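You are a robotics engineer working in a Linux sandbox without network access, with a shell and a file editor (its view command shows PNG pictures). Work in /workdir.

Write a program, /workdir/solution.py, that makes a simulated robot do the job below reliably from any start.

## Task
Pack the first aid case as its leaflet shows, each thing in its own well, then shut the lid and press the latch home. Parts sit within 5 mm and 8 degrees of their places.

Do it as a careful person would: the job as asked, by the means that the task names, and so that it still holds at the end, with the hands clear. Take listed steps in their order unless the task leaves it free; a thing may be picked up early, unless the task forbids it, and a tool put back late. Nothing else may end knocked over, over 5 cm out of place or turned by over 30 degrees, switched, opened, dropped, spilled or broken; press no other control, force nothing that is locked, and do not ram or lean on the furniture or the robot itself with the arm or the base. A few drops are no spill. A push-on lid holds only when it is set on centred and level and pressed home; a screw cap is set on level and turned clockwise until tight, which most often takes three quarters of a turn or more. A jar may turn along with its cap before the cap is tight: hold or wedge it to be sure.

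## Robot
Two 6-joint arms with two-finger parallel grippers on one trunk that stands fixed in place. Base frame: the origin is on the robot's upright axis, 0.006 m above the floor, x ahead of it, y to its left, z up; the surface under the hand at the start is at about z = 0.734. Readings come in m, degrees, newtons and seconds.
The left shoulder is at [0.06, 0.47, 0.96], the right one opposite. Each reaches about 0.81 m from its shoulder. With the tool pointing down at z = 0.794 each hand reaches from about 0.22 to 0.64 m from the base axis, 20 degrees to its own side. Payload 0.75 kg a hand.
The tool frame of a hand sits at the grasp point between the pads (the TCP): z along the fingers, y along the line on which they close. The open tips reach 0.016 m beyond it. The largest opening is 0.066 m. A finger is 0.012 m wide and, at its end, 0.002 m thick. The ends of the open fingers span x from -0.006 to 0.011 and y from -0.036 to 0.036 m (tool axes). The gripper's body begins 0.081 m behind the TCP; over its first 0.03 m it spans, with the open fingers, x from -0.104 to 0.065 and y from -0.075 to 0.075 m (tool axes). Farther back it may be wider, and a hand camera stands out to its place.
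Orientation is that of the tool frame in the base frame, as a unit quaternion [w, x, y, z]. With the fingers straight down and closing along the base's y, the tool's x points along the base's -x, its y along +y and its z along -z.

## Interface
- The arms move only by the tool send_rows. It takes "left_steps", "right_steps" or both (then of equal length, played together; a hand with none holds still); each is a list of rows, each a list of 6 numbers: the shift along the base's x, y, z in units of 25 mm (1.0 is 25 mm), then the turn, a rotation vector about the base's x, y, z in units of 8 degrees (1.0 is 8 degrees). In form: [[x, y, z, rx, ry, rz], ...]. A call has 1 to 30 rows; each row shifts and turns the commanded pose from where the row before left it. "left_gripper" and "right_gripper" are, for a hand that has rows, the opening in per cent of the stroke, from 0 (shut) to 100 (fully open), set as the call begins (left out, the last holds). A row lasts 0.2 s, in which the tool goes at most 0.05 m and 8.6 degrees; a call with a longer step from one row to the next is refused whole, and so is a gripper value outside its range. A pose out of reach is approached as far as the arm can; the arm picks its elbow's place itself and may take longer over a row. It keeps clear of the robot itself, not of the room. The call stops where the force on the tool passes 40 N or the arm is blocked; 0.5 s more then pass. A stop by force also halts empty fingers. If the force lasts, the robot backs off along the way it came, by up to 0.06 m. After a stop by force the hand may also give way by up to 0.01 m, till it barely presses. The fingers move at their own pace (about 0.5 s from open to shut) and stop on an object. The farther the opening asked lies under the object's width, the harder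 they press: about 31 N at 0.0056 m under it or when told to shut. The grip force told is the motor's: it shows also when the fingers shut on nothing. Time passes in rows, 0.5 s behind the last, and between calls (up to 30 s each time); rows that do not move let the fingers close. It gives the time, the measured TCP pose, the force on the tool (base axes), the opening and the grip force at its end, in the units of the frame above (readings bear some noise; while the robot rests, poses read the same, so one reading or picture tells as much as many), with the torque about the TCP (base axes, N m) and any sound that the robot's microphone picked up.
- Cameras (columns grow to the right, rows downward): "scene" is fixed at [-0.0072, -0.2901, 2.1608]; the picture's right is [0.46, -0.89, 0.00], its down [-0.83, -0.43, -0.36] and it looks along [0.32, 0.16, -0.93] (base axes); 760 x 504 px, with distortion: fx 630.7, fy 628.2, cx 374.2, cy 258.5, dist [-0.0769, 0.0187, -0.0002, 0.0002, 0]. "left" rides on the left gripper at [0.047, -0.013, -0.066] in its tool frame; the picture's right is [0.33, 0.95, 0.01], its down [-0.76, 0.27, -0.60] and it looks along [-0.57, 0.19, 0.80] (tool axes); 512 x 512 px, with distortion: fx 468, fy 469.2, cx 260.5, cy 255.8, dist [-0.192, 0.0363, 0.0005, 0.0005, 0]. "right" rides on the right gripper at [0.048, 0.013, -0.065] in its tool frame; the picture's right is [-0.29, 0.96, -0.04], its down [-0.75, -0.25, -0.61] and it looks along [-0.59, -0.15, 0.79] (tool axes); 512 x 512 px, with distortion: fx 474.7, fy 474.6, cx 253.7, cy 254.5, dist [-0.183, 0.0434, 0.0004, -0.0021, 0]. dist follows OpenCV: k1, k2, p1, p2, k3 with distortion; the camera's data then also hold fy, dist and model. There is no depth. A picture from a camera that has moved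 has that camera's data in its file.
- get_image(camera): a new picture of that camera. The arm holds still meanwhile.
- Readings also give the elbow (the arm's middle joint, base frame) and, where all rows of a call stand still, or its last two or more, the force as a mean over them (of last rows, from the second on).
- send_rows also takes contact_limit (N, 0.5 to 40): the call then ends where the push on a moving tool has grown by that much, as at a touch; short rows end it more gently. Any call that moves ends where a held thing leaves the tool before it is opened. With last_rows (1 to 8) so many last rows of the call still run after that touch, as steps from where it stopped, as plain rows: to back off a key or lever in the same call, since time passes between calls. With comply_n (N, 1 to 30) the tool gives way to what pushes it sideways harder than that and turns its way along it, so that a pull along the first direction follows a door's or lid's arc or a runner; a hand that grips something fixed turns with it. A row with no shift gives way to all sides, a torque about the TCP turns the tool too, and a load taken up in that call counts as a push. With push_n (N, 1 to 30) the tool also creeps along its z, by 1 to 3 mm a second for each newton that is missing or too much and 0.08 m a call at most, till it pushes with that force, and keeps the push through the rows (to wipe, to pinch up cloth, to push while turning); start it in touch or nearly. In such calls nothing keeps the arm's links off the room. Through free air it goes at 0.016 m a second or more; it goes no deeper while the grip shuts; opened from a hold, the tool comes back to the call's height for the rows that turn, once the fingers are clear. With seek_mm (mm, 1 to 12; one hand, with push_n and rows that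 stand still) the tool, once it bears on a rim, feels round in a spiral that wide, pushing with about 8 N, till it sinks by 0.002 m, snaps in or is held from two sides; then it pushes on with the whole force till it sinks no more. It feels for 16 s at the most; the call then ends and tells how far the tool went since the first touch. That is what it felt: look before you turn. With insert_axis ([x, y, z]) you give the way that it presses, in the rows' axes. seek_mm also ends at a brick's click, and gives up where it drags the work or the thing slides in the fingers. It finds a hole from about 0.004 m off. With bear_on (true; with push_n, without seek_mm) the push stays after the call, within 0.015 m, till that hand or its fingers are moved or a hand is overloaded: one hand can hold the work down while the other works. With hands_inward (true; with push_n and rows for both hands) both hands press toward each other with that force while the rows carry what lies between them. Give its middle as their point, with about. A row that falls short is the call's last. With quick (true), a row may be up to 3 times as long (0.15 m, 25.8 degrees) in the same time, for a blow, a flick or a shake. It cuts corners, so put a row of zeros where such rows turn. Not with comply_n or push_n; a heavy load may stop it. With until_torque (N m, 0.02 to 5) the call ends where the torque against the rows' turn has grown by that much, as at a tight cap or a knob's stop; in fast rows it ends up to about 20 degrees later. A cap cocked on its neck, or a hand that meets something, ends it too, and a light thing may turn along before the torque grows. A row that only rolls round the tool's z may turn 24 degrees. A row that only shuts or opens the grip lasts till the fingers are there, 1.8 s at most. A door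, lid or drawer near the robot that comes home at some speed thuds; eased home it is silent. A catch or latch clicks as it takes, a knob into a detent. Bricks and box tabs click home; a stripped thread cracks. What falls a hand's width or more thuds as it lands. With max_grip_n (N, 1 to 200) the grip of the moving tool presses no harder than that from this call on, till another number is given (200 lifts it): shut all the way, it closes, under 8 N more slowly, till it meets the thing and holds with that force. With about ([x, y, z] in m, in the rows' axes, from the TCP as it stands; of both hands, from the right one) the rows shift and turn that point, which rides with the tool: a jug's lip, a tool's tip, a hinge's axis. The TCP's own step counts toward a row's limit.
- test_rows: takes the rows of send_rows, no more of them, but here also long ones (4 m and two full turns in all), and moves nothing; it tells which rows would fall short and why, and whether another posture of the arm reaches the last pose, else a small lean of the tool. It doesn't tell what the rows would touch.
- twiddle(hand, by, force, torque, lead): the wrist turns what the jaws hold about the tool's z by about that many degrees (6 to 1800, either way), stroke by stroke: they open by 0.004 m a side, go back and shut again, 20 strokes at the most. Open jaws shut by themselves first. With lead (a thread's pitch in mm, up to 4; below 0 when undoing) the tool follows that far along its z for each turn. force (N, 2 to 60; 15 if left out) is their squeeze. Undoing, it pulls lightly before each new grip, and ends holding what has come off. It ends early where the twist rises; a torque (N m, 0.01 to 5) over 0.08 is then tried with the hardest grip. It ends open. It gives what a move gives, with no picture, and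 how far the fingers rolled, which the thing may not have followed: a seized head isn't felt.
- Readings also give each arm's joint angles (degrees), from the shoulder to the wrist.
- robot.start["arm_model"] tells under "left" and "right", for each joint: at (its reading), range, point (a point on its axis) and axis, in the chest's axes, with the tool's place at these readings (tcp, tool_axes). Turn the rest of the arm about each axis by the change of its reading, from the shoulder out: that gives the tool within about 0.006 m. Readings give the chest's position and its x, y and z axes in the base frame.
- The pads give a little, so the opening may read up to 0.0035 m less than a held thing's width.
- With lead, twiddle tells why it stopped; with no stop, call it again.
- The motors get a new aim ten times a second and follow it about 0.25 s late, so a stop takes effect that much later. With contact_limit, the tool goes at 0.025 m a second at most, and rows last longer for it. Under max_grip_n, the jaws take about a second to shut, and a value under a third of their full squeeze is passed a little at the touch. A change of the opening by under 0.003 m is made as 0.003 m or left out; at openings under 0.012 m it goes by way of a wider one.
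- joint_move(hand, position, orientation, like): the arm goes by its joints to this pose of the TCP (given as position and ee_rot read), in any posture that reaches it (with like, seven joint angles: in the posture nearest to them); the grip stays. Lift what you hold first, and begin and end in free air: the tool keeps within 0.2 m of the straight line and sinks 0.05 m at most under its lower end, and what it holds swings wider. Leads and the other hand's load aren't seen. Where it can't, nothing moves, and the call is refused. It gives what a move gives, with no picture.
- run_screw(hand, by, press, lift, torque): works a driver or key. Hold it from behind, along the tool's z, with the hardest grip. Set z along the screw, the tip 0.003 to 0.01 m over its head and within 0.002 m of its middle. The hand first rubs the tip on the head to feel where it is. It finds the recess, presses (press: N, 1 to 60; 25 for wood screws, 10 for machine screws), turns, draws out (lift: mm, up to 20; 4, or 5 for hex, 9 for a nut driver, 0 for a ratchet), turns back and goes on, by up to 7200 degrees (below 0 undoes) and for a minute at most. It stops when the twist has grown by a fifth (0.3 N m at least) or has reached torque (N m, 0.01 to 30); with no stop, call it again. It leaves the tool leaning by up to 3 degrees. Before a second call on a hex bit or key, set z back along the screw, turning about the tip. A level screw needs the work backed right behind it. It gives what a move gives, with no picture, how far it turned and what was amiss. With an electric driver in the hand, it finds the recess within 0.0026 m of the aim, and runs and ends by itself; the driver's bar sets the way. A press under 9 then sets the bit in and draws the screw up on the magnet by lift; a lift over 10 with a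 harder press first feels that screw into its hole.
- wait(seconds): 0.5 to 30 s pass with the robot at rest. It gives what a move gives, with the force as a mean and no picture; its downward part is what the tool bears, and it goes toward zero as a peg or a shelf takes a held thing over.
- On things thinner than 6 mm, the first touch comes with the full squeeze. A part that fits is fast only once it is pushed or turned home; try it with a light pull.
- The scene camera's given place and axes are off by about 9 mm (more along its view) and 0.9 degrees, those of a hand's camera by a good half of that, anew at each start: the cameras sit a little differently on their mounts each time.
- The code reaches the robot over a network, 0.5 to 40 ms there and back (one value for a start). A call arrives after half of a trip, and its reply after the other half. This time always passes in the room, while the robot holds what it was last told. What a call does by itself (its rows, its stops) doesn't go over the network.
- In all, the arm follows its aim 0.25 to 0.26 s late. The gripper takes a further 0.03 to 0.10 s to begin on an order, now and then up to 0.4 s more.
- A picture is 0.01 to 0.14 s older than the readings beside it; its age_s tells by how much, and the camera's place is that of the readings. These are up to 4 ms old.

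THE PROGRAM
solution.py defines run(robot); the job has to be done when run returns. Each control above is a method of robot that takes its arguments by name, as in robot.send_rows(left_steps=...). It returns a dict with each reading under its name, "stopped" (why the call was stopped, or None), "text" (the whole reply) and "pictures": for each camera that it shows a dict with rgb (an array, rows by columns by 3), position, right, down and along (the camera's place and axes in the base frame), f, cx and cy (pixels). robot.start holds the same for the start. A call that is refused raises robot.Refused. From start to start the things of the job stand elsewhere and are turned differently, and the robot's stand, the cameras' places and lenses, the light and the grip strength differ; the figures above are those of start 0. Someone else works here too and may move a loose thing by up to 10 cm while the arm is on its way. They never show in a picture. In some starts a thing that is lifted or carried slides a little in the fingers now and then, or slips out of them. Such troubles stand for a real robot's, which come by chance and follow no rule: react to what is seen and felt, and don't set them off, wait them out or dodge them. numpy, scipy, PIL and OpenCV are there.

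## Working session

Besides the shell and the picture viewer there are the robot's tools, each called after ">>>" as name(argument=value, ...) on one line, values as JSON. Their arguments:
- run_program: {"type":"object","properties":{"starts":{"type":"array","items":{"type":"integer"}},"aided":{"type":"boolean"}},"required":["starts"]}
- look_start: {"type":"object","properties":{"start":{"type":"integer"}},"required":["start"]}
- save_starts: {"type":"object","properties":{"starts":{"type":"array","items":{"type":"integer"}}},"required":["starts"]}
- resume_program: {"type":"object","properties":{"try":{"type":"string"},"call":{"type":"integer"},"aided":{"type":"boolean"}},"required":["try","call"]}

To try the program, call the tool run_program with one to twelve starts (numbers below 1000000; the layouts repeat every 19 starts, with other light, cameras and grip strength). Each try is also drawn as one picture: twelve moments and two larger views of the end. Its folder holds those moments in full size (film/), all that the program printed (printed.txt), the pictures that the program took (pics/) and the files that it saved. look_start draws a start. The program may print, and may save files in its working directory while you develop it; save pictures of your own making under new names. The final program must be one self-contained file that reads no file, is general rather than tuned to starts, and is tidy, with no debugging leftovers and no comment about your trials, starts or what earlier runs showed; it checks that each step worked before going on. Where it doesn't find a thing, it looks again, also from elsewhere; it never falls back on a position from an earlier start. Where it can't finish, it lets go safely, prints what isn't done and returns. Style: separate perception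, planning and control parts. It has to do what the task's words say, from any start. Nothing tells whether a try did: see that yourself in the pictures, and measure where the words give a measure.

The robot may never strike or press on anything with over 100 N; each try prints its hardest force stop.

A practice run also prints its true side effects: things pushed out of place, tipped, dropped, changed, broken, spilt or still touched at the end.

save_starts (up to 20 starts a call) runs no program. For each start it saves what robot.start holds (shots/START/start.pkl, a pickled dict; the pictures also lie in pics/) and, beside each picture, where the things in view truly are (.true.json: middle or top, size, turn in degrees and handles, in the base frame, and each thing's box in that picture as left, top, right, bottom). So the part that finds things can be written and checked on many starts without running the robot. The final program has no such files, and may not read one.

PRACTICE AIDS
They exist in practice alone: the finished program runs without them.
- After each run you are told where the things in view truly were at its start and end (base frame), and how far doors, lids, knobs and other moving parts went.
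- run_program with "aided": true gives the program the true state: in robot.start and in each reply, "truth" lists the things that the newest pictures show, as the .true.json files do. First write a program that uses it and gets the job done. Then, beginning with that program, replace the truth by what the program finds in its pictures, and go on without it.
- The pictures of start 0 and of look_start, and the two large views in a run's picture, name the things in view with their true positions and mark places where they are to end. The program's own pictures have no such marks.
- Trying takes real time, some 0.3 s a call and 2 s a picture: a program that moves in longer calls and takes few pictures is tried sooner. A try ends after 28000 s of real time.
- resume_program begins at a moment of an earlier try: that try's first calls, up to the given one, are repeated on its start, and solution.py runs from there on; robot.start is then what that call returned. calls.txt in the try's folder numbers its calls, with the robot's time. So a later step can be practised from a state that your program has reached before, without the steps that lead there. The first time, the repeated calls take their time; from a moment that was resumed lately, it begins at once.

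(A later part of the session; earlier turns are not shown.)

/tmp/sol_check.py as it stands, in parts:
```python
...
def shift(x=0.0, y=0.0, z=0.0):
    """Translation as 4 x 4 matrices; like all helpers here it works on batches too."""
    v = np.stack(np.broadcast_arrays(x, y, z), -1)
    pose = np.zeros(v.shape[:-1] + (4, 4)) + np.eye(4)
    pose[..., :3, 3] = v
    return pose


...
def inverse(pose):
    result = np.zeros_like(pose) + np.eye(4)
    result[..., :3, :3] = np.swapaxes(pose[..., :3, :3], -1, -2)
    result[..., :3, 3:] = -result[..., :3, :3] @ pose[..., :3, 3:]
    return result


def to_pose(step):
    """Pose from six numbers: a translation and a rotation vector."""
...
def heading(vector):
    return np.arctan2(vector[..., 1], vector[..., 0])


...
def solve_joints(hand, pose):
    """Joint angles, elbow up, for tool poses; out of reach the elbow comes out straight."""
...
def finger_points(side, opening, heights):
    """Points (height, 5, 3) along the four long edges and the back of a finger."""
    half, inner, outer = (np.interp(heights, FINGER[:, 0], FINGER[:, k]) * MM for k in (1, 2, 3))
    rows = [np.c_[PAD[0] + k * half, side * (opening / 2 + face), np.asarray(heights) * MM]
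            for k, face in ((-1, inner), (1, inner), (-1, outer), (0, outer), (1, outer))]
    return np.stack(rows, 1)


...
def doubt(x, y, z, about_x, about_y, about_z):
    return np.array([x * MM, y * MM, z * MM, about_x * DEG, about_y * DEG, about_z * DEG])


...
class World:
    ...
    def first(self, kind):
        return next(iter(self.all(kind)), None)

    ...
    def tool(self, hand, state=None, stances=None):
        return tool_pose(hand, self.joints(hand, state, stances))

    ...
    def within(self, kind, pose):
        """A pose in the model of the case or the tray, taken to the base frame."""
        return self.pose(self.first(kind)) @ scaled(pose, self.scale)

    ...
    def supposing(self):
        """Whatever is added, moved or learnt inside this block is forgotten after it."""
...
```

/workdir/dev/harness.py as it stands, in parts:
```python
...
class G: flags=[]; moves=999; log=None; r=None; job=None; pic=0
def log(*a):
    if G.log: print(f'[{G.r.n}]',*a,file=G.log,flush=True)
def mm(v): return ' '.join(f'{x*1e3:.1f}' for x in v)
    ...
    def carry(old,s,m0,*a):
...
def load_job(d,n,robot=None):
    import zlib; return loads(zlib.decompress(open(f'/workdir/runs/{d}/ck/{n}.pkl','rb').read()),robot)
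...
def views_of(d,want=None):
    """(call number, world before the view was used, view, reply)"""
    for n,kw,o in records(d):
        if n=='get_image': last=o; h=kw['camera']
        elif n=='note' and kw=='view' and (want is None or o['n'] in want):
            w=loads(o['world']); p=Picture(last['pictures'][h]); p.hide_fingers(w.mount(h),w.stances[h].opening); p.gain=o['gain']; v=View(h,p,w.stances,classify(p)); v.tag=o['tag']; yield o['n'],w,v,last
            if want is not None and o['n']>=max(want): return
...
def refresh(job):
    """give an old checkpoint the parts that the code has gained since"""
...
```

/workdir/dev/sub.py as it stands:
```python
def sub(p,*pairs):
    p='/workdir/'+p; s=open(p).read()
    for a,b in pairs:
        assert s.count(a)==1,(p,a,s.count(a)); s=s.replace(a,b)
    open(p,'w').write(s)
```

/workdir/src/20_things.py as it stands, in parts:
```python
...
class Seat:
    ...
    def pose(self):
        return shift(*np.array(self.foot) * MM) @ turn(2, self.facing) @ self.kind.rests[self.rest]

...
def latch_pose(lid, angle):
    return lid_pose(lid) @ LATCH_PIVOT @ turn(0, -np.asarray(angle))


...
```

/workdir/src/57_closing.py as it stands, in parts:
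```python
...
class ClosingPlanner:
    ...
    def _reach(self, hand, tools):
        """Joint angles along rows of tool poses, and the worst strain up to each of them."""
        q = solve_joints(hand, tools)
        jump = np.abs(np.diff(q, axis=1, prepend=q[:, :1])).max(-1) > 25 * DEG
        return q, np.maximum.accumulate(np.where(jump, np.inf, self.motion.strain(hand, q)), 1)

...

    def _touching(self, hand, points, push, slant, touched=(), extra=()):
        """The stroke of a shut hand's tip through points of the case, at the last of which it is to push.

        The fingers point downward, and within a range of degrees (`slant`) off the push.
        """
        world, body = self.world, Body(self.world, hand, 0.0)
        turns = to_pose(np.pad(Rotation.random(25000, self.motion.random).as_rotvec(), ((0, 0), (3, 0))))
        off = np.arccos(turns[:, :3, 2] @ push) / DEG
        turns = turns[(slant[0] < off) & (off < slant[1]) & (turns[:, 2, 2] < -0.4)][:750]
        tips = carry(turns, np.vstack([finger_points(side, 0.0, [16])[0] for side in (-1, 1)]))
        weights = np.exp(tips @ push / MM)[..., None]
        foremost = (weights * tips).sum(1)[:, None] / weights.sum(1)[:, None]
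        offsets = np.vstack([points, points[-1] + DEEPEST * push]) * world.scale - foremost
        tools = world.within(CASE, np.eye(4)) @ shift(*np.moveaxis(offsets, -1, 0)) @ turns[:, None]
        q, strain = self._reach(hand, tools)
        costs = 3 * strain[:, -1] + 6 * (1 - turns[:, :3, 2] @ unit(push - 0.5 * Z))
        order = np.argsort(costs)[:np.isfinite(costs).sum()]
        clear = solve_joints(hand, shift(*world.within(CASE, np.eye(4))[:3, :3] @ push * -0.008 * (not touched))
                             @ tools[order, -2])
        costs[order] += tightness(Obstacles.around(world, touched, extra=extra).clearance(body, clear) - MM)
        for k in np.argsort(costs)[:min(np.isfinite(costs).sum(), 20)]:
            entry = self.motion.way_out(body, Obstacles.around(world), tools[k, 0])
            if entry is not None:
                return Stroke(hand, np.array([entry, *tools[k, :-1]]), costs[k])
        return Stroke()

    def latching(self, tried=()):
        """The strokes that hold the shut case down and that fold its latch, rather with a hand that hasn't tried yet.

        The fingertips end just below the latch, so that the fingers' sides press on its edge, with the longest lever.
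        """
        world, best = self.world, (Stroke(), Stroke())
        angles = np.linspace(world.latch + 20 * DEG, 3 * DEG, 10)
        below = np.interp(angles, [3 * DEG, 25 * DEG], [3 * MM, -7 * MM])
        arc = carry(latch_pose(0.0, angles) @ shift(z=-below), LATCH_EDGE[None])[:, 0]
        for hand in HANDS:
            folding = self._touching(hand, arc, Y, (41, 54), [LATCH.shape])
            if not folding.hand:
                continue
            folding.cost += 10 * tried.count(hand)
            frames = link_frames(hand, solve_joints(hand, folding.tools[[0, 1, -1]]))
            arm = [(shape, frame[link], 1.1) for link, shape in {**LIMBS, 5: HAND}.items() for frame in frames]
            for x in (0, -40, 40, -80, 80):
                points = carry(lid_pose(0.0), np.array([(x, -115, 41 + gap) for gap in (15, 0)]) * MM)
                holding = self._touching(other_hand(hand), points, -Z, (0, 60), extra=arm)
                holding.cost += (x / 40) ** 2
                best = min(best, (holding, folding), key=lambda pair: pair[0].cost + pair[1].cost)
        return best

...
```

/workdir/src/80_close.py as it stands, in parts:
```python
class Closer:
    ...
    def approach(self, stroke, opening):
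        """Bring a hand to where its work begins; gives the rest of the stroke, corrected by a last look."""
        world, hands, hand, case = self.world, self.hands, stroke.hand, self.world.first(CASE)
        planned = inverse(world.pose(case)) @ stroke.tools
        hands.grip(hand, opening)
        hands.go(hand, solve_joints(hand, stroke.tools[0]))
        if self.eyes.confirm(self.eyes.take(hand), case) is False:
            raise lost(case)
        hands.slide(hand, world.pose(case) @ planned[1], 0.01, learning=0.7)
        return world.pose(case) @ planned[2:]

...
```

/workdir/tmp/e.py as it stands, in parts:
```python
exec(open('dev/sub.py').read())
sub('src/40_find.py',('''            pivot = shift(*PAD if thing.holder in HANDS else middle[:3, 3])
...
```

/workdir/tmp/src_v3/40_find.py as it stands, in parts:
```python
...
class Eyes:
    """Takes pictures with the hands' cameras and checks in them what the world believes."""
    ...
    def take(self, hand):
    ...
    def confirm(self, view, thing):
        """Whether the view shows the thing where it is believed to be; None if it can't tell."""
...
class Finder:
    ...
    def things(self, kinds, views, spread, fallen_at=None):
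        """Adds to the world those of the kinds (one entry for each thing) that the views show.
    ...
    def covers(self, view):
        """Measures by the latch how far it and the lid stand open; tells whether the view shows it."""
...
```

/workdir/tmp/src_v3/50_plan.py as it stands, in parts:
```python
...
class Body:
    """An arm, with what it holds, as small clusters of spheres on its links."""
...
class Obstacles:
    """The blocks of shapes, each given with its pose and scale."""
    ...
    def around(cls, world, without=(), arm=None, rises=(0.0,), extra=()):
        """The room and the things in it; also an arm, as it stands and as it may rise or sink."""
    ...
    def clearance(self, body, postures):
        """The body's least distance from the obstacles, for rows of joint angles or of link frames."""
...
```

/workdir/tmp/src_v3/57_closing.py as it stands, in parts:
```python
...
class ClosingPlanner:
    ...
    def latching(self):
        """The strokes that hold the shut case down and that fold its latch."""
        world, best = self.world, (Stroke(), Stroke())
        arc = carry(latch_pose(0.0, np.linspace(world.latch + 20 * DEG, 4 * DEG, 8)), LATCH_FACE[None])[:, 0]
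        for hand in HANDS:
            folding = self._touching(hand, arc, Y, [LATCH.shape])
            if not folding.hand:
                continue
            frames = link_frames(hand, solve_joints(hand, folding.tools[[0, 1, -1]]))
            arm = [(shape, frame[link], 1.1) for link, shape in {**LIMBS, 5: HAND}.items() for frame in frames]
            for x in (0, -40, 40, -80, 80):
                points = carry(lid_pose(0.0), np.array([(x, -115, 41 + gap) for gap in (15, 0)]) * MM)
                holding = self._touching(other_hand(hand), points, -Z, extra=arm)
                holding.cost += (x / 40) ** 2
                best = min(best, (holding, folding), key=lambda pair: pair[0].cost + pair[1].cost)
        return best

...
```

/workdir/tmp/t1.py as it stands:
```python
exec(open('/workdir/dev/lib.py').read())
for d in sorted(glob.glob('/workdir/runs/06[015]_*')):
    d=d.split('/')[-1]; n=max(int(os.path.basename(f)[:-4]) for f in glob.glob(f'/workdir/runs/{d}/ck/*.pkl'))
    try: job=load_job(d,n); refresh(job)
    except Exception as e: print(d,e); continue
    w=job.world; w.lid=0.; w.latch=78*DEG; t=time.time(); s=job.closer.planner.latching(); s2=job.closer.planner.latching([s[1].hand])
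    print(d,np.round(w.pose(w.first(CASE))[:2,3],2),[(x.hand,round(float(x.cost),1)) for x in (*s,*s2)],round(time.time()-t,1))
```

```bash
cd /workdir && cat > tmp/t2.py <<'E'
exec(open('/workdir/dev/lib.py').read())
for d in ('061_start3812','060_start3812','065_start5703','061_start3808'):
    n=max(int(os.path.basename(f)[:-4]) for f in glob.glob(f'/workdir/runs/{d}/ck/*.pkl'))
    job=load_job(d,n); refresh(job)
    w=world=job.world; w.lid=0.; w.latch=78*DEG; P=job.closer.planner; print(d,heading(w.pose(w.first(CASE))[:2,0])/DEG)
    angles = np.linspace(world.latch + 20 * DEG, 3 * DEG, 10)
    below = np.interp(angles, [3 * DEG, 25 * DEG], [3 * MM, -7 * MM])
    points = carry(latch_pose(0.0, angles) @ shift(z=-below), LATCH_EDGE[None])[:, 0]; push=Y
    for hand in HANDS:
        turns = to_pose(np.pad(Rotation.random(25000).as_rotvec(), ((0, 0), (3, 0))))
        off = np.arccos(turns[:, :3, 2] @ push) / DEG
        k=(off<66)&(turns[:,2,2]<0); turns=turns[k]; off=off[k]
        tips = carry(turns, np.vstack([finger_points(side, 0.0, [16])[0] for side in (-1, 1)]))
        weights = np.exp(tips @ push / MM)[..., None]
        foremost = (weights * tips).sum(1)[:, None] / weights.sum(1)[:, None]
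        offsets = np.vstack([points, points[-1] + DEEPEST * push]) * world.scale - foremost
        tools = world.within(CASE, np.eye(4)) @ shift(*np.moveaxis(offsets, -1, 0)) @ turns[:, None]
        q, strain = P._reach(hand, tools); s=strain[:,-1]; ok=np.isfinite(s)
        clear = solve_joints(hand, shift(*world.within(CASE, np.eye(4))[:3, :3] @ push * 0)@tools[ok,-2])
        c=np.full(len(s),-1.); c[ok]=Obstacles.around(world,[LATCH.shape]).clearance(Body(world,hand,0.),clear)
        print(hand,[(a,int((m&ok).sum()),int((m&(s<1)).sum()),round(c[m].max()*1e3,1)) for a in range(30,66,4) for m in [(off>a)&(off<=a+4)]])
E
python3 tmp/t2.py; sed -n '/def strain/,/def /p' src/50_plan.py;  sed -n '/^def tightness/,/^$/p' src/5*.py
```

```text
061_start3812 -89.23750614491277
left [(30, 72, 39, np.float64(-43.8)), (34, 69, 54, np.float64(-37.6)), (38, 90, 78, np.float64(-30.9)), (42, 108, 100, np.float64(-26.9)), (46, 124, 119, np.float64(-15.9)), (50, 141, 134, np.float64(-9.9)), (54, 147, 138, np.float64(-1.3)), (58, 139, 124, np.float64(8.0)), (62, 94, 70, np.float64(9.5))]
right [(30, 214, 212, np.float64(-37.1)), (34, 209, 206, np.float64(-35.9)), (38, 238, 213, np.float64(-26.1)), (42, 237, 222, np.float64(-21.2)), (46, 192, 188, np.float64(-10.6)), (50, 253, 245, np.float64(-4.9)), (54, 227, 217, np.float64(4.1)), (58, 250, 225, np.float64(10.6)), (62, 208, 174, np.float64(11.9))]
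060_start3812 -102.23765969247903
left [(30, 94, 85, np.float64(-40.4)), (34, 111, 105, np.float64(-30.4)), (38, 127, 121, np.float64(-26.1)), (42, 139, 126, np.float64(-17.4)), (46, 140, 124, np.float64(-11.6)), (50, 106, 94, np.float64(-4.0)), (54, 103, 76, np.float64(9.3)), (58, 82, 63, np.float64(8.0)), (62, 61, 46, np.float64(11.9))]
right [(30, 232, 231, np.float64(-41.7)), (34, 246, 243, np.float64(-33.9)), (38, 241, 236, np.float64(-25.7)), (42, 253, 234, np.float64(-18.6)), (46, 294, 275, np.float64(-11.2)), (50, 278, 268, np.float64(-5.3)), (54, 288, 251, np.float64(2.7)), (58, 234, 207, np.float64(10.0)), (62, 211, 194, np.float64(12.0))]
065_start5703 -172.8672031628449
left [(30, 146, 142, np.float64(11.8)), (34, 162, 158, np.float64(11.8)), (38, 154, 151, np.float64(11.8)), (42, 196, 149, np.float64(11.8)), (46, 272, 234, np.float64(11.8)), (50, 264, 239, np.float64(11.8)), (54, 260, 231, np.float64(11.8)), (58, 296, 266, np.float64(11.8)), (62, 342, 311, np.float64(11.8))]
right [(30, 0, 0, np.float64(-1000.0)), (34, 0, 0, np.float64(-1000.0)), (38, 0, 0, np.float64(-1000.0)), (42, 0, 0, np.float64(-1000.0)), (46, 0, 0, np.float64(-1000.0)), (50, 0, 0, np.float64(-1000.0)), (54, 0, 0, np.float64(-1000.0)), (58, 0, 0, np.float64(-1000.0)), (62, 0, 0, np.float64(-1000.0))]
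061_start3808 -18.869978842546082
left [(30, 0, 0, np.float64(-1000.0)), (34, 0, 0, np.float64(-1000.0)), (38, 0, 0, np.float64(-1000.0)), (42, 0, 0, np.float64(-1000.0)), (46, 0, 0, np.float64(-1000.0)), (50, 0, 0, np.float64(-1000.0)), (54, 0, 0, np.float64(-1000.0)), (58, 0, 0, np.float64(-1000.0)), (62, 0, 0, np.float64(-1000.0))]
right [(30, 146, 140, np.float64(11.4)), (34, 134, 129, np.float64(11.4)), (38, 205, 189, np.float64(11.5)), (42, 238, 211, np.float64(11.5)), (46, 263, 251, np.float64(11.4)), (50, 276, 259, np.float64(11.5)), (54, 279, 247, np.float64(11.5)), (58, 303, 266, np.float64(11.5)), (62, 320, 294, np.float64(11.5))]
    def strain(self, hand, q):
        """How close joint angles come to the ends of their ranges; infinite if the arm can't take them."""
        read = q - self.world.zero(hand)
        slack = np.minimum(read - LOWEST, HIGHEST - read) / (np.array([3, 3, 9, 3, 6, 3]) * DEG)
        return np.where((slack.min(-1) > 0) & (shoulder_gap(q) > 0.2), 2 * np.exp(-np.maximum(slack, 0)).sum(-1), np.inf)

    def reaches(self, hand, tools):
def tightness(gap):
    return np.where(gap > 0, 8 * np.exp(-np.abs(gap) / 0.003), np.inf)
```

```bash
cd /workdir && cat > tmp/e1.py <<'E'
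exec(open('dev/sub.py').read())
sub('src/57_closing.py',
('''    def _touching(self, hand, points, push, slant, touched=(), extra=()):
''','''    def _touching(self, hand, points, push, most_lead=np.inf, touched=(), extra=()):
'''),
('''        The fingers point downward, and within a range of degrees (`slant`) off the push.
''','''        The fingers point downward. The less their tips lead their roots, the flatter they lie on what they push.
'''),
('''        off = np.arccos(turns[:, :3, 2] @ push) / DEG
        turns = turns[(slant[0] < off) & (off < slant[1]) & (turns[:, 2, 2] < -0.4)][:750]
        tips = carry(turns, np.vstack([finger_points(side, 0.0, [16])[0] for side in (-1, 1)]))
''','''        tips, roots = (carry(turns, np.vstack([finger_points(side, 0.0, [z])[0] for side in (-1, 1)])) for z in (16, -20))
        lead = (tips @ push).max(1) - (roots @ push).max(1)
        apt = np.flatnonzero((3 * MM < lead) & (lead < most_lead) & (turns[:, 2, 2] < -0.4))[:900]
        turns, tips = turns[apt], tips[apt]
'''),
("Rotation.random(25000,","Rotation.random(20000,"),
("self._touching(hand, arc, Y, (41, 54), [LATCH.shape])","self._touching(hand, arc, Y, 0.02, [LATCH.shape])"),
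("points, -Z, (0, 60), extra=arm)","points, -Z, extra=arm)"))
E
python3 tmp/e1.py; python3 tmp/t1.py
```

```text
060_start3811 [0.36 0.04] [('left', 2.9), ('right', 1.0), ('right', 3.5), ('left', 1.0)] 2.1
060_start3812 [ 0.35 -0.17] [('right', 2.8), ('left', 2.4), ('left', 3.7), ('right', 2.1)] 1.8
060_start3813 [ 0.42 -0.07] [('right', 1.1), ('left', 0.4), ('right', 1.1), ('left', 10.4)] 1.2
060_start3814 [ 0.4  -0.05] [('right', 1.1), ('left', 0.4), ('right', 1.1), ('left', 10.4)] 0.9
060_start3815 [ 0.38 -0.03] [('right', 3.0), ('left', 1.0), ('left', 2.7), ('right', 1.1)] 2.0
060_start3816 [0.4  0.01] [('left', 1.3), ('right', 0.4), ('left', 1.3), ('right', 10.4)] 0.8
060_start3818 [ 0.39 -0.05] [('left', 3.5), ('right', 1.0), ('right', 2.4), ('left', 1.3)] 1.9
061_start3804 [0.45 0.03] [('left', 1.5), ('right', 0.3), ('left', 1.5), ('right', 10.3)] 0.8
061_start3805 [ 0.45 -0.06] [('left', 2.1), ('right', 0.7), ('right', 1.5), ('left', 3.1)] 1.5
061_start3808 [ 0.44 -0.02] [('left', 1.7), ('right', 0.5), ('left', 1.8), ('right', 10.5)] 0.8
061_start3809 [ 0.4  -0.25] [('left', 7.5), ('right', 0.9), ('right', 1.1), ('left', 8.0)] 1.5
061_start3812 [ 0.37 -0.17] [('right', 2.9), ('left', 2.5), ('left', 3.4), ('right', 1.5)] 1.7
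061_start3815 [ 0.4  -0.05] [('right', 1.9), ('left', 0.8), ('left', 2.6), ('right', 0.8)] 1.8
061_start3816 [0.4  0.03] [('left', 1.2), ('right', 0.4), ('left', 1.2), ('right', 10.4)] 0.8
065_start5700 [0.43 0.06] [('right', 2.3), ('left', 0.4), ('right', 2.3), ('left', 10.4)] 0.8
065_start5701 [ 0.4  -0.06] [('right', 1.6), ('left', 0.8), ('left', 2.8), ('right', 0.8)] 1.8
065_start5702 [ 0.37 -0.08] [('right', 2.6), ('left', 1.0), ('left', 3.2), ('right', 1.0)] 1.9
065_start5703 [ 0.38 -0.04] [('right', 1.1), ('left', 0.4), ('right', 1.1), ('left', 10.4)] 0.9
065_start5706 [ 0.39 -0.06] [('right', 2.0), ('left', 1.2), ('left', 4.3), ('right', 1.1)] 1.9
065_start5707 [ 0.38 -0.04] [('right', 1.1), ('left', 0.4), ('right', 1.1), ('left', 10.4)] 0.9
065_start5718 [ 0.43 -0.05] [('left', 1.8), ('right', 0.4), ('right', 1.3), ('left', 0.9)] 1.8
```

>>> resume_program(try="080_start7618", call=607)

```text
start 7618: the program crashed; ended at 1701 s after 18 calls; force stops 0; side effects: none; picture: runs/085_start7618/film.png
truly, at the start (base frame, m): first aid case middle [0.466, -0.052, 0.778], turned -89.0 degrees; white dressing carton middle [0.613, -0.419, 0.749], turned -4.0 degrees; purple lozenge carton middle [0.555, 0.37, 0.756], turned 92.0 degrees; yellow plaster carton middle [0.571, 0.299, 0.769], turned -42.0 degrees; small saline bottle middle [0.603, 0.1, 0.789], turned 48.0 degrees; small antiseptic bottle middle [0.606, 0.171, 0.789], turned 26.0 degrees; red balm pot middle [0.395, -0.308, 0.754], turned -22.0 degrees; long crepe bandage middle [0.479, 0.178, 0.746]; long crepe bandage middle [0.294, 0.239, 0.746]; long crepe bandage middle [0.353, 0.167, 0.746]; lift out tray middle [0.474, -0.49, 0.745], turned 120.0 degrees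; short crepe bandage middle [0.601, -0.231, 0.744]; plaster tape reel middle [0.28, 0.311, 0.745], turned 113.0 degrees; plaster tape reel middle [0.605, -0.167, 0.745], turned 110.0 degrees; green latch middle [0.616, -0.048, 0.99], turned to 70.0 degrees (shut 0.0, open 80.0); case lid middle [0.602, -0.049, 0.895], turned to 110.0 degrees (shut 0.0, open 110.0)
truly, at the end (base frame, m): first aid case middle [0.392, -0.054, 0.778], turned -88.0 degrees; white dressing carton middle [0.387, 0.035, 0.754], turned 92.0 degrees; yellow plaster carton middle [0.39, -0.109, 0.774], turned -88.0 degrees; small saline bottle middle [0.43, -0.151, 0.794], turned 68.0 degrees; small antiseptic bottle middle [0.355, -0.155, 0.794], turned 51.0 degrees; red balm pot middle [0.355, -0.021, 0.759], turned -136.0 degrees; long crepe bandage middle [0.439, -0.068, 0.784]; long crepe bandage middle [0.34, -0.071, 0.784]; long crepe bandage middle [0.391, -0.07, 0.784]; lift out tray middle [0.387, 0.014, 0.808], turned -88.0 degrees; short crepe bandage middle [0.387, -0.025, 0.809]; plaster tape reel middle [0.423, 0.033, 0.811], turned -29.0 degrees; plaster tape reel middle [0.351, 0.031, 0.811], turned 26.0 degrees; green latch middle [0.295, -0.057, 0.838], turned to 78.3 degrees (shut 0.0, open 80.0); case lid middle [0.389, -0.054, 0.855], turned to -0.0 degrees (shut 0.0, open 110.0); green case handle middle [0.413, -0.055, 0.87], turned to -0.0 degrees (shut 0.0, open 90.0)
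truly, parts that move: green latch turns from 0 (shut) to 80 (open) degrees: 70 at the start, 70 to 78.3 on the way, 78.3 at the end; case lid turns from 0 (shut) to 110 (open) degrees: 110 at the start, -0 to 110 on the way, -0 at the end; green case handle turns from 0 (shut) to 90 (open) degrees: -0 at the start, -0 to -0 on the way, -0 at the end
Traceback (most recent call last):
  File "solution.py", line 4, in run
    job.closer.inspect(); log('covers',dg([w.lid,w.latch])); s=job.closer.planner.latching(['right']*3); log([(x.hand,x.cost) for x in s]); job.closer.press_latch(*s); job.closer.inspect(); log('covers',dg([w.lid,w.latch]),job.closer.clicked); checkpoint(); print(G.r.n)
                                                                                                                                            ~~~~~~~~~~~~~~~~~~~~~~^^^^
  File "/workdir/src/80_close.py", line 61, in press_latch
    pusher.follow([solve_joints(pusher.hand, self.approach(folding, 0.0))], 0.006, learning=0.0)
                                             ~~~~~~~~~~~~~^^^^^^^^^^^^^^
  File "/workdir/src/80_close.py", line 36, in approach
    raise lost(case)
<run_path>.Setback: the first aid case is not where it should be
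```

```bash
cd /workdir && grep -v "latch sc " runs/085_start7618/log.txt; python3 dev/show.py -s560 085_start7618 624 081_start7618 624; sed -n '/    def confirm/,/    def [a-z]*(/p' src/40_find.py
```

```text
[609] PIC r inspect
[609]    case sc 0.32 col 0.71 sh 0.86 n 600 sur 1.3
[609] covers 0.6 77.2
[609] [('right', np.float64(2.760782262192447)), ('left', np.float64(1.366170406670169))]
[610]  grip r 0.0 -> 0.0 8.9 
[611]  move r approach by 31.0 36.6 -8.8 miss -1.9 -1.9 0.4 | -0.1 0.0 0.3 F [-11. -10.  -2.] w 0.0  
[612] PIC r press_latch approach
[612]    case sc 0.46 col 0.67 sh 0.22 n 600 sur 1.0
[613]  move r approach by 2.3 2.4 -31.8 miss -0.5 -0.3 2.2 | 0.3 -0.2 -0.2 F [3. 2. 6.] w 0.0  
[614]  move r press_latch by 0.5 0.3 -16.5 miss 0.1 -0.4 1.6 | -0.1 0.0 -0.2 F [2. 2. 5.] w 0.0  
[615]  move r bear by -0.2 0.1 -0.8 miss -0.4 -0.4 -0.5 | -0.0 0.1 -0.0 F [ -8. -10.   4.] w 0.0  
[616]  move r bear by 0.3 0.5 0.1 miss -0.4 -0.3 -0.2 | -0.2 -0.2 -0.2 F [ -8. -10.   6.] w 0.0  
[617]  move r bear by 0.3 0.4 -0.2 miss -0.1 -0.2 0.2 | -0.3 -0.0 0.1 F [ -8. -13.   9.] w 0.0  
[618]  move r bear by 0.0 0.2 -0.6 miss -0.1 -0.3 0.6 | -0.1 -0.1 0.2 F [ -6. -10.  10.] w 0.0  
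[619]  move r bear by -0.1 0.4 -1.0 miss 0.2 -0.2 1.0 | -0.4 0.2 0.1 F [ -6. -12.  12.] w 0.0  
[620]  move r bear by -0.4 0.2 -1.4 miss 0.4 -0.3 1.4 | -0.2 0.0 -0.0 F [10.  2. 20.] w 0.0  
[621]  grip l 0.0 -> 0.0 6.7 
[623]  move l approach by -19.3 -469.0 -299.9 miss -0.6 0.6 0.6 | -0.1 -0.1 -0.0 F [-4. 14.  2.] w 0.0  
[624] PIC l press_latch approach
[624]    case sc 0.19 col 0.74 sh 0.37 n 303 sur 2.0
[625]  move r press_latch by 0.4 0.3 14.8 miss -0.1 0.8 -2.8 | -0.4 0.5 -0.0 F [10. 11. -3.] w 0.0  
    def confirm(self, view, thing):
        """Whether the view shows the thing where it is believed to be; None if it can't tell."""
        match = self.examine(view, thing)
        if match is None:
            return None
        mark = match.score * np.clip(match.colour / 0.6, 0.58, 1)
        if mark > (0.2 if thing.holder in HANDS or thing.kind.soft else 0.28) and match.surprise < 7:
            self.world.absorb(view, thing, match)
            return True
        return False if match.share > 0.3 else None

    def has_moved(self, view, thing, spread):
        """Whether the thing fits the view clearly better if it is allowed to have moved by so much."""
        stayed = self.examine(view, thing)
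        with self.world.supposing():
            self.world.loosen(thing, spread)
            moved = self.examine(view, thing)
        return bool(stayed and moved) and moved.score > max(1.12 * stayed.score, 0.25)

    def certain(self, view, thing):
```

View /workdir/tmp/show.png

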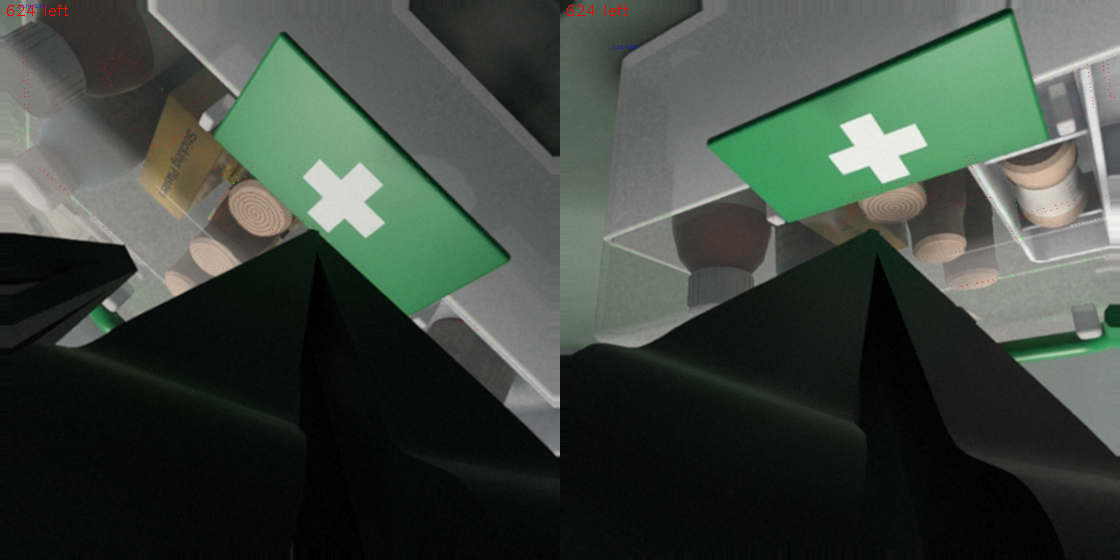

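```bash
cd /workdir && sed -n '/^class Eyes/,$p' src/40_find.py
```

```text
class Eyes:
    """Takes pictures with the hands' cameras and checks in them what the world believes."""

    def __init__(self, robot, world):
        self.robot, self.world, self.random = robot, world, np.random.default_rng(0)
        self.tints = {hand: np.zeros((100, 100)) for hand in HANDS}
        self.gains = {hand: np.ones(3, np.float32) for hand in HANDS}

    def take(self, hand):
        world = self.world
        picture = Picture(self.robot.get_image(camera=hand)["pictures"][hand])
        picture.hide_fingers(world.mount(hand), world.stances[hand].opening)
        picture.gain = self.gains[hand]
        view = View(hand, picture, world.stances)
        if world.camera(view)[2, 3] > world.table + 0.33:
            self._balance(view)
        view.classes = classify(picture)
        return view

    def _balance(self, view):
        """Set the camera's colour gains so that the commonest tint on the table is the table's."""
        picture, camera = view.picture, self.world.camera(view)
        pixels = np.argwhere(picture.valid[::8, ::8])[:, ::-1] * 8
        spots = on_plane(camera, picture.rays(pixels), self.world.table)
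        bare = trace(self.world.solids(camera), picture.rays(pixels), Z)[2] < 0
        u, v = pixels[bare & (np.abs(spots[:, 0] - 0.43) < 0.17) & (np.abs(spots[:, 1] + 0.1) < 0.45)].T
        self.tints[view.hand] += np.histogram2d(*chroma(cv2.blur(picture.rgb, (7, 7))[v, u]).T, 100, [(-0.6, 0.4)] * 2)[0]
        counts = cv2.GaussianBlur(self.tints[view.hand], (0, 0), 2.5)
        if counts.sum() > 300:
            tint = np.array(np.unravel_index(counts.argmax(), counts.shape)) / 100 - 0.595
            self.gains[view.hand][[0, 2]] = np.exp(1.1 * (chroma(TABLE) - tint))

    def likeness(self, view, thing, pose):
        """The share of a thing, posed so in the camera, that is in view, and how well its colours agree."""
        shape, picture = self.world.looks(thing.kind), view.picture
        grid = np.mgrid[-0.9:1:0.3, -0.9:1:0.3, -0.9:1:0.3].reshape(3, -1).T
        points = carry(pose, shape.middle + grid * shape.half)
        rays = points / np.maximum(points[:, 2:], 1e-3)
        depth, _, colour = shape.cast(inverse(pose)[:3, 3], rays @ pose[:3, :3])
        others = self.world.solids(self.world.camera(view), [thing], view.stances)
        seen = (depth < trace(others, rays, Z)[0]) & picture.shows(picture.project(points))
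        u, v = view.cells(points[seen])
        agreement = view.classes[v, u, palette_odds(chroma(colour[seen])).argmax(1)] / 255
        rgb = picture.raw[2 * v, 2 * u]
        telling = np.where((rgb.min(-1) > 170) | (rgb.max(-1) < 80), np.maximum(agreement, 0.2), 1)  # glare and deep shade
        return seen.sum() / max(np.isfinite(depth).sum(), 1), agreement.sum() / max(telling.sum(), 1)

    def legibility(self, view, thing, pose):
        """How well the view shows the print of a thing, if it is posed so in the camera."""
        picture, total = view.picture, 0.0
        others = self.world.solids(self.world.camera(view), [thing], view.stances)
        for face in thing.kind.prints:
            points = carry(pose, face.points.reshape(-1, 3))
            pixels, facing = picture.project(points), -unit(points.mean(0)) @ pose[:3, :3] @ face.normal
            seen = picture.shows(pixels) & (points[:, 2] < trace(others, points / points[:, 2:], Z)[0])
            if facing < 0.2 or seen.mean() < 0.4:
                continue
            seen, pixels = seen.reshape(face.ink.shape).astype(float), pixels.reshape(*face.ink.shape, 2).astype(np.float32)
            brightness = np.log(cv2.remap(picture.rgb[..., 1], pixels, None, cv2.INTER_LINEAR) + 10.0)
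            a, b = (unit(detail(image, seen).ravel()) for image in (brightness, face.ink))
            total += max(a @ b, 0) ** 2 * seen.mean()
        return total

    def examine(self, view, thing):
        """The match of a thing in a view, or None if too little of it is in sight."""
        if self.likeness(view, thing, self.world.seen_from(view, thing))[0] < 0.06:
            return None
        match = self.world.match(view, thing)
        if match is None or match.count < 25:
            return None
        match.share, match.colour = self.likeness(view, thing, match.pose)
        if thing.kind.soft and match.colour > 0.75:  # a dent takes some of its edges away
            match.score += 0.4 * np.clip(0.5 - match.score, 0, match.score)
        return match

    def confirm(self, view, thing):
        """Whether the view shows the thing where it is believed to be; None if it can't tell."""
        match = self.examine(view, thing)
        if match is None:
            return None
        mark = match.score * np.clip(match.colour / 0.6, 0.58, 1)
        if mark > (0.2 if thing.holder in HANDS or thing.kind.soft else 0.28) and match.surprise < 7:
            self.world.absorb(view, thing, match)
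            return True
        return False if match.share > 0.3 else None

    def has_moved(self, view, thing, spread):
        """Whether the thing fits the view clearly better if it is allowed to have moved by so much."""
        stayed = self.examine(view, thing)
        with self.world.supposing():
            self.world.loosen(thing, spread)
            moved = self.examine(view, thing)
        return bool(stayed and moved) and moved.score > max(1.12 * stayed.score, 0.25)

    def certain(self, view, thing):
        """Like `confirm`, but for a thing that may not be there at all."""
        match = self.examine(view, thing)
        if match is None or match.share < 0.6 or match.score < thing.kind.proof or match.score * match.colour < 0.22:
            return False
        self.world.absorb(view, thing, match)
        return True

    def suppose(self, views, thing, pose, spread):
        """How well the views show a thing near a pose in its holder, and where they put it there."""
        world = self.world
        with world.supposing():
            world.put(thing, world.frame(thing.holder) @ pose, spread, thing.holder)
            marks = []
            for view in views + views[:-1]:
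                world.forget_drift(view.hand)
                if isinstance(thing.holder, Thing):
                    self.confirm(view, thing.holder)
                match = self.examine(view, thing)
                marks.append(match.score * min(match.colour / thing.kind.vivid, 1) ** 2 if match else 0)
                if match:
                    world.absorb(view, thing, match)
            return np.mean(marks[-len(views):]), inverse(world.frame(thing.holder)) @ world.pose(thing)

    def best_fit(self, views, thing, pose, spread):
        """The best of many suppositions, scattered ever closer around a pose in the holder."""
        best = self.suppose(views, thing, pose, spread)
        for size in np.repeat([2.0, 1.0], [22, 8]):
            middle = pose if size > 1 else best[1]
            guess = shift(*middle[:3, 3]) @ to_pose(size * spread * self.random.normal(size=6)) @ scaled(middle, 0)
            best = max(best, self.suppose(views, thing, guess, spread), key=lambda fit: fit[0])
        return best

    def in_sight(self, view, points):
        camera, world = self.world.camera(view), self.world
        local = carry(inverse(camera), points) / world.scale
        solids = world.solids(camera, (), view.stances)
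        solids += [(shape, scaled(inverse(camera) @ pose, 1 / world.scale)) for shape, pose in world.covers()]
        clear = trace(solids, local / np.maximum(local[:, 2:], 1e-3), Z)[0] > local[:, 2] - 0.01
        return clear & view.picture.shows(view.picture.project(local)) & (local[:, 2] < 0.85)


class Finder:
    """Looks for the table, the leaflet and the things in views, without knowing where they are."""

    def __init__(self, world, eyes):
        self.world, self.eyes = world, eyes
        self.random = np.random.default_rng(0)
        self.patterns = {kind: Pattern(kind, self.random) for kind in [CASE, *(seat.kind for seat in SEATS), LATCH]}

    def _bare(self, views, points):
        """How surely the views show the bare table at each point; 0.4 where none can tell."""
        world, total, count = self.world, 0.04, 0.1
        hiding = [(CASE_BULK, world.within(CASE, np.eye(4)))] + world.covers()
        for view in views:
            camera, shown = inverse(world.camera(view)), view.picture.valid[::2, ::2].astype(np.uint8)
            for shape, pose in hiding:
                outline = np.column_stack(view.cells(carry(camera @ pose, shape.skin * world.scale)))
                cv2.fillConvexPoly(shown, cv2.convexHull(outline.astype(np.int32)), 0)
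            u, v = view.cells(carry(camera, points))
            bare = (view.classes[v, u, IS_TABLE] > 200) & (view.classes[v, u, IS_WHITE] < 80)
            total, count = total + bare * shown[v, u], count + shown[v, u]
        return total / count

    def desk(self, views):
        """Fits the table's outline: bare table just inside it and none just outside."""
        run = np.linspace(-1, 1, 25)
        border = np.vstack([np.c_[run, 0 * run + k][:, ::order] for k in (-1, 1) for order in (1, -1)])
        rings = [border * (DESK + k * MM) for k in (-70, -35, -12, 12, 35, 70)]
        points, signs = np.pad(np.vstack(rings), ((0, 0), (0, 1))) + self.world.table * Z, np.repeat([1, -1], 300)

        def score(poses):
            return self._bare(views, carry(poses, points)) @ signs

        self.world.desk = climb(score, shift(0.57, -0.12)[None],
                                lambda poses, noise: poses @ to_pose(noise * doubt(30, 80, 0, 0, 0, 4)),
                                9, self.random)[0][0]

    def leaflet(self, views):
        """Fits the board by its place, turn and width: it hides the table, which shows all round it."""
        world = self.world
        along, up = np.linspace(-0.5, 0.5, 15), np.linspace(0, 0.35, 8)
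        border = np.r_[np.c_[0 * along, along], np.c_[up, 0 * up + 0.5], np.c_[up, 0 * up - 0.5]]
        outward = np.repeat([(-1, 0), (0, 1), (0, -1)], (15, 8, 8), 0)
        rings = np.pad([border + k * outward for k in (-0.12, -0.05, -0.015, 0.015, 0.05, 0.12)], ((0, 0), (0, 0), (0, 1)))

        def pose(guesses):
            return shift(guesses[..., 0], guesses[..., 1], world.table + 4 * MM) @ turn(2, guesses[..., 2]) @ LEAFLET_LEAN

        def score(guesses):
            points = carry(pose(guesses), rings.reshape(-1, 3) * guesses[:, 3, None, None])
            return self._bare(views, points) @ np.repeat([-1, 1], 3 * len(border)) - ((guesses[:, 3] - 0.42) / 0.03) ** 2

        guesses = self.random.uniform([0.45, -0.75, -0.4, 0.42], [0.85, 0.45, 0.4, 0.42], (2500, 4))
        guesses = guesses[np.argsort(-score(guesses))[:4]]
        guesses, scores = climb(score, guesses, lambda g, noise: g + noise[..., :4] * [0.015, 0.025, 0.08, 0.02],
                                8, self.random, 4)
        best = guesses[scores.argmax()]
        world.leaflet = leaflet_shape(best[3] + 0.012), pose(best)

    def _use_up(self, views, placed, also=()):
        """Strike from the views the colours that these shapes, with their poses and scales, account for."""
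        for view in views:
            camera = inverse(self.world.camera(view))
            for shape, pose, scale in placed:
                pose = scaled(camera @ pose, 1 / scale)
                u, v = view.cells(carry(pose, shape.skin))
                cells = np.mgrid[u.min():u.max():2, v.min():v.max():2].reshape(2, -1).T
                depth, _, colour = shape.cast(inverse(pose)[:3, 3], view.picture.rays(2 * cells) @ pose[:3, :3])
                (u, v), colour = cells[np.isfinite(depth)].T, colour[np.isfinite(depth)]
                used = np.zeros_like(view.classes)
                for struck in (palette_odds(chroma(colour)).argmax(1), IN_VIEW, *also):
                    used[v, u, struck] = 1
                view.classes[cv2.dilate(used, np.ones((3, 3))) > 0] = 0

    def _candidates(self, kind, sought, views, fallen_at):
        """The most promising poses of one of the sought kinds, by its colours alone."""
        world, pattern, random, tumbled = self.world, self.patterns[kind], self.random, fallen_at is not None
        least = 0.2 if tumbled or kind is CASE or len(sought) > 3 else 0.0  # the last few may be veiled or in deep shade
        enough = 20 if tumbled else 2 + 5 * sought.count(kind)
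        cameras = [world.camera(view) for view in views]
        key = np.bincount(pattern.colours,
                          np.where(pattern.colours == IS_WHITE, 0.01, 1 + 9 * (pattern.colours == IS_YELLOW))).argmax()
        rests = scaled(np.array(kind.rests), world.scale)
        seeds = [np.zeros((0, 4, 4))]
        for view, camera in zip(views, cameras):
            cells = np.argwhere(view.classes[..., key] > 150)[:, ::-1]
            spots = on_plane(camera, view.picture.rays(2 * cells), world.table + 0.05)
            cells = cells[np.linalg.norm((spots - fallen_at)[:, :2], axis=1) < 0.18 if tumbled else world.over_desk(spots)]
            if len(cells) < 12:
                continue
            count = 6000 if tumbled else 1500
            poses = turn(2, random.uniform(0, 2 * np.pi, count)) @ rests[random.integers(-len(rests), len(rests), count).clip(0)]
            poses[:, 2, 3] += world.table
            if tumbled:
                poses = shift(z=random.uniform(0, 0.1, count)) @ poses @ to_pose(
                    random.normal(size=(count, 6)) * doubt(0, 0, 0, 25, 25, 25))
            marks = carry(poses, random.choice(pattern.points[pattern.colours == key], (count, 1)) * world.scale)[:, 0]
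            poses[:, :3, 3] += on_plane(camera, view.picture.rays(2 * random.choice(cells, count)), marks[:, 2:]) - marks
            seeds.append(poses[np.argsort(-pattern.score(view, camera, poses, world.scale, tumbled))[:count // 15]])

        def score(poses):
            scores = [pattern.score(view, camera, poses, world.scale, tumbled) for view, camera in zip(views, cameras)]
            tipped = np.abs(np.abs(poses[:, 2, 2]) - abs(rests[0, 2, 2]))
            return np.average(np.sort(scores, 0)[:-4:-1], 0, (5, 3, 2)[:len(views)]) - 0.1 * tipped * (not tumbled)

        def vary(poses, noise):
            steps = noise * doubt(6, 6, 6 * tumbled, 15 * tumbled, 15 * tumbled, 15)
            return shift(*np.moveaxis(poses[:, :3, 3], -1, 0)) @ to_pose(steps) @ scaled(poses, 0)

        def distinct(poses, scores, most):
            chosen = []
            for pose in poses[np.argsort(-scores)[:(scores > least).sum()]]:
                if len(chosen) < most and all(offset(kind, pose, other) > 0.02 for other in chosen):
                    chosen.append(pose)
            return np.array(chosen)

        seeds = np.concatenate(seeds)
        seeds = seeds[world.over_desk(seeds[:, :3, 3])]
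        seeds = distinct(seeds, score(seeds), 2 * enough)
        return distinct(*climb(score, seeds, vary, 6 + 14 * tumbled, random, 12), enough) if len(seeds) else []

    def _try(self, kind, pose, views, spread):
        """How well the best views show the thing near this pose, and the pose that they give."""
        world, pattern = self.world, self.patterns[kind]
        with world.supposing():
            thing = world.add(kind, pose, spread)
            merits = [pattern.score(view, world.camera(view), pose[None], world.scale)[0] for view in views]
            best, marks = [views[k] for k in np.argsort(merits)[:-4:-1]], []
            for view in best:
                world.forget_drift(view.hand)
                match = self.eyes.examine(view, thing)
                if match and match.score > 0.2 and match.share > 0.3:
                    world.absorb(view, thing, match)
                    marks.append(match.score * match.colour)
            fitted = shift(*pose[:3, 3]) @ to_pose(world.state[thing.slot]) @ scaled(pose, 0)
        usual = abs(abs(pose[2, 2]) - abs(kind.rests[0][2, 2])) < 0.5
        return sum(sorted(marks)[-2:]) / min(len(views), 2) * (1 if usual else 0.7), fitted

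    def things(self, kinds, views, spread, fallen_at=None):
        """Adds to the world those of the kinds (one entry for each thing) that the views show.

        They rest on the bare table, unless they have fallen at a given place: there they may lie anyhow.
        """
        world, wanted, found, tumbled = self.world, list(kinds), [], fallen_at is not None
        if not views:
            return found
        views = [View(view.hand, view.picture, view.stances, classify(view.picture)) for view in views]
        known = [(thing.kind.shape, world.pose(thing)) for thing in world.things] + world.covers()
        self._use_up(views, [(*pair, world.scale) for pair in known])
        if world.leaflet:
            self._use_up(views, [(*world.leaflet, 1)], (IS_WHITE, IS_BEIGE))
        for rank in range(3):  # other things have white parts, so the white carton comes last
            group = [kind for kind in dict.fromkeys(kinds) if {TRAY: 0, WHITE_CARTON: 2}.get(kind, 1) == rank]
            trials = [(*self._try(kind, pose @ turn(2, spin), views, spread), kind) for kind in group
                      for pose in self._candidates(kind, kinds, views, fallen_at) for spin in (0, np.pi)[:1 + (kind is TRAY)]]
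            for mark, pose, kind in sorted(trials, key=lambda trial: -trial[0]):
                free = not any(self._overlap(kind, pose, thing, tumbled) for thing in world.things)
                if mark > 0.4 * kind.proof and kind in wanted and free and world.over_desk(pose[None, :3, 3])[0]:
                    wanted.remove(kind)
                    found.append(world.add(kind, pose @ turn(2, kind.round * tumbled * heading(pose[2, :2])), spread / 2))
                    self._use_up(views, [(kind.shape, pose, world.scale)])
        return found

    def moved_case(self, view):
        """Looks for the case, with all that is in it, some way from where it was; tells whether it is found."""
        world, case = self.world, self.world.first(CASE)
        before, spread = world.pose(case), doubt(18, 18, 0.3, 0.1, 0.1, 7)

        def mark(pose):
            with world.supposing():
                world.put(case, pose, spread)
                match = self.eyes.examine(view, case)
                return match.score * min(match.count / 300, 1) if match else 0

        grid = np.mgrid[-0.1:0.11:0.05, -0.1:0.11:0.05, -36:37:18].reshape(3, -1)
        best = max(before @ shift(*grid[:2]) @ turn(2, grid[2] * DEG), key=mark)
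        if mark(best) < 0.42:
            return False
        world.put(case, best, spread)
        return self.eyes.confirm(view, case)

    def covers(self, view):
        """Measures by the latch how far it and the lid stand open; tells whether the view shows it."""
        world, case, fits = self.world, self.world.first(CASE), [(0.42, None)]
        for lids, angle in itertools.product((np.arange(116) * DEG, np.array([world.lid])), np.arange(0, 81, 10) * DEG):
            poses = world.within(CASE, latch_pose(lids, angle))
            guess = poses[self.patterns[LATCH].score(view, world.camera(view), poses, world.scale).argmax()]
            with world.supposing():
                thing = world.add(LATCH, guess, doubt(0.7, 2, 2, 6, 0.2, 0.2), case)
                if (match := self.eyes.examine(view, thing)) and match.share > 0.6:
                    world.absorb(view, thing, match)
                    fits.append((match.score * min(match.colour / 0.6, 1), inverse(world.pose(case)) @ world.pose(thing)))
        pose = max(fits, key=lambda fit: fit[0])[1]
        if pose is not None:
            world.lid, world.latch = np.maximum(cover_angles(scaled(pose, 1 / world.scale)), 0)
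        return pose is not None

    def _overlap(self, kind, pose, thing, tumbled):
        blocks = (CASE_BULK if thing.kind is CASE and not tumbled else thing.kind.shape).blocks
        core = kind.shape.middle + (kind.shape.skin[:100] - kind.shape.middle) * np.linspace(0, 0.7, 100)[:, None]
        points = carry(scaled(inverse(self.world.pose(thing)) @ pose, 1 / self.world.scale), core)
        return block_distance(points[:, None] - blocks[:, :3], blocks[:, 3:]).min() < -0.8 * MM


def offset(kind, a, b):
    """About how far a thing's outer parts move between two poses, apart from its symmetry."""
    return np.linalg.norm(a[:3, 3] - b[:3, 3]) + twist(kind, a, b) * kind.shape.reach


def twist(kind, a, b):
    """The angle between two poses of a thing, apart from its symmetry."""
    turns = (inverse(a) @ b @ kind.symmetry)[:, :3, :3]
    return np.arccos(np.clip((turns[:, 2, 2] if kind.round else (np.trace(turns, 0, 1, 2) - 1) / 2).max(), -1, 1))
```

```bash
cd /workdir && sed -n '/^class World/,$p' src/35_world.py | grep -n "def " ; sed -n '/    def add(/,/    def put/p' src/35_world.py
```

```text
4:    def __init__(self, start):
22:    def table(self):
26:    def scale(self):
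29:    def all(self, kind):
32:    def first(self, kind):
35:    def looks(self, kind):
38:    def zero(self, hand):
41:    def joints(self, hand, state=None, stances=None):
45:    def tool(self, hand, state=None, stances=None):
48:    def mount(self, hand, state=None):
51:    def camera(self, view, state=None):
54:    def pose(self, thing, state=None, stances=None):
60:    def _holder_frame(self, holder, state, stances):
69:    def frame(self, holder):
72:    def within(self, kind, pose):
76:    def holder_pose(self, seat):
82:    def seat_pose(self, seat):
85:    def filled(self, seat):
88:    def loose(self):
91:    def contents(self, holder):
95:    def load(self, hand):
98:    def in_hand(self, thing):
101:    def points(self, thing, pose=None, most=150):
104:    def covers(self):
110:    def over_desk(self, points):
118:    def solids(self, camera, without=(), stances=None):
126:    def add(self, kind, pose, spread, holder=None):
135:    def supposing(self):
146:    def uncertainty(self, quantity):
152:    def missing(self):
158:    def put(self, thing, pose, spread, holder=None):
166:    def loosen(self, thing, spread):
173:    def _fade(self, slot, kept, spread):
179:    def move(self, hand, q, opening):
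186:    def forget_drift(self, hand, kept=0.0):
189:    def seen_from(self, view, thing, state=None):
194:    def _linearise(self, view, thing, about, state):
199:    def match(self, view, thing):
208:    def absorb(self, view, thing, match):
221:def model_doubt(thing, pose):
    def add(self, kind, pose, spread, holder=None):
        count = len(self.state)
        thing = Thing(kind, slice(count, count + 6))
        self.state, self.covariance = np.pad(self.state, (0, 6)), np.pad(self.covariance, (0, 6))
        self.things.append(thing)
        self.put(thing, pose, spread, holder)
        return thing

    @contextmanager
    def supposing(self):
        """Whatever is added, moved or learnt inside this block is forgotten after it."""
        before = self.state.copy(), self.covariance.copy(), list(self.things), self.lid, self.latch
        fields = [dict(vars(thing)) for thing in self.things]
        try:
            yield
        finally:
            self.state, self.covariance, self.things, self.lid, self.latch = before
            for thing, values in zip(self.things, fields):
                vars(thing).update(values)

    def uncertainty(self, quantity):
        """The covariance of something that depends on the state."""
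        values = quantity(self.state + 1e-5 * np.eye(len(self.state) + 1)[:, 1:])
        slope = (values[1:] - values[0]) / 1e-5
        return slope.T @ self.covariance @ slope

    def missing(self):
        kinds = [CASE] + [seat.kind for seat in SEATS]
        for thing in self.things:
            kinds.remove(thing.kind)
        return kinds

    def put(self, thing, pose, spread, holder=None):
```

```bash
cd /workdir && cat > tmp/e1.py <<'E'
exec(open('dev/sub.py').read())
sub('src/40_find.py',
('''    def has_moved(self''','''    def confirm_case(self, view):
        """Like `confirm`, for the case; once its lid is shut, the bold edges of its latch count too."""
        world, case = self.world, self.world.first(CASE)
        seen = self.confirm(view, case)
        if world.lid < 4 * DEG:
            latch = world.add(LATCH, world.covers()[1][1], doubt(0.7, 0.7, 0.7, 3, 0.2, 0.2), case)
            seen = self.confirm(view, latch) or seen
            world.things.remove(latch)
        return seen

    def has_moved(self'''))
sub('src/80_close.py',("if self.eyes.confirm(self.eyes.take(hand), case) is False:","if self.eyes.confirm_case(self.eyes.take(hand)) is False:"))
E
python3 tmp/e1.py
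cat > tmp/t2.py <<'E'
exec(open('/workdir/dev/lib.py').read())
for d,ks in (('085_start7618',[612,624]),('081_start7618',[612,624]),('080_start7618',[613,624]),('065_start5703',None),('065_start5702',None)):
    if ks is None: ks=[int(l.split(']')[0][1:]) for l in open(f'runs/{d}/log.txt') if 'press_latch approach' in l]
    for n,w,v,o in views_of(d,ks):
        E=Eyes(None,w); f=lambda: (inverse(w.pose(w.first(CASE)))@w.tool(v.hand))[:3,3]; a=f()
        with w.supposing(): r1=E.confirm(v,w.first(CASE)); b=f()
        r2=E.confirm_case(v); print(d,n,r1,mm(b-a),r2,mm(f()-a))
E
python3 tmp/t2.py
```

```text
085_start7618 612 True 0.5 -0.4 1.5 True 0.3 -0.7 1.2
085_start7618 624 False 0.0 0.0 0.0 True 0.5 -2.0 -1.7
081_start7618 612 None 0.0 0.0 0.0 True 0.3 -0.9 0.0
081_start7618 624 True 1.1 -2.2 -1.2 True 0.8 -2.1 -1.4
080_start7618 613 True -0.1 -0.6 0.5 True -0.1 -1.1 0.3
080_start7618 624 True 0.8 -0.2 0.9 True 0.5 -0.8 1.3
065_start5703 602 True -0.5 0.5 0.2 True -0.6 0.6 0.2
065_start5703 612 True -0.0 0.2 0.3 True -0.1 0.2 0.4
065_start5702 718 None 0.0 0.0 0.0 True 0.3 -0.3 0.5
065_start5702 728 None 0.0 0.0 0.0 None 0.0 0.0 0.0
065_start5702 751 None 0.0 0.0 0.0 None 0.0 0.0 0.0
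065_start5702 763 None 0.0 0.0 0.0 True 0.1 -0.7 0.7
```

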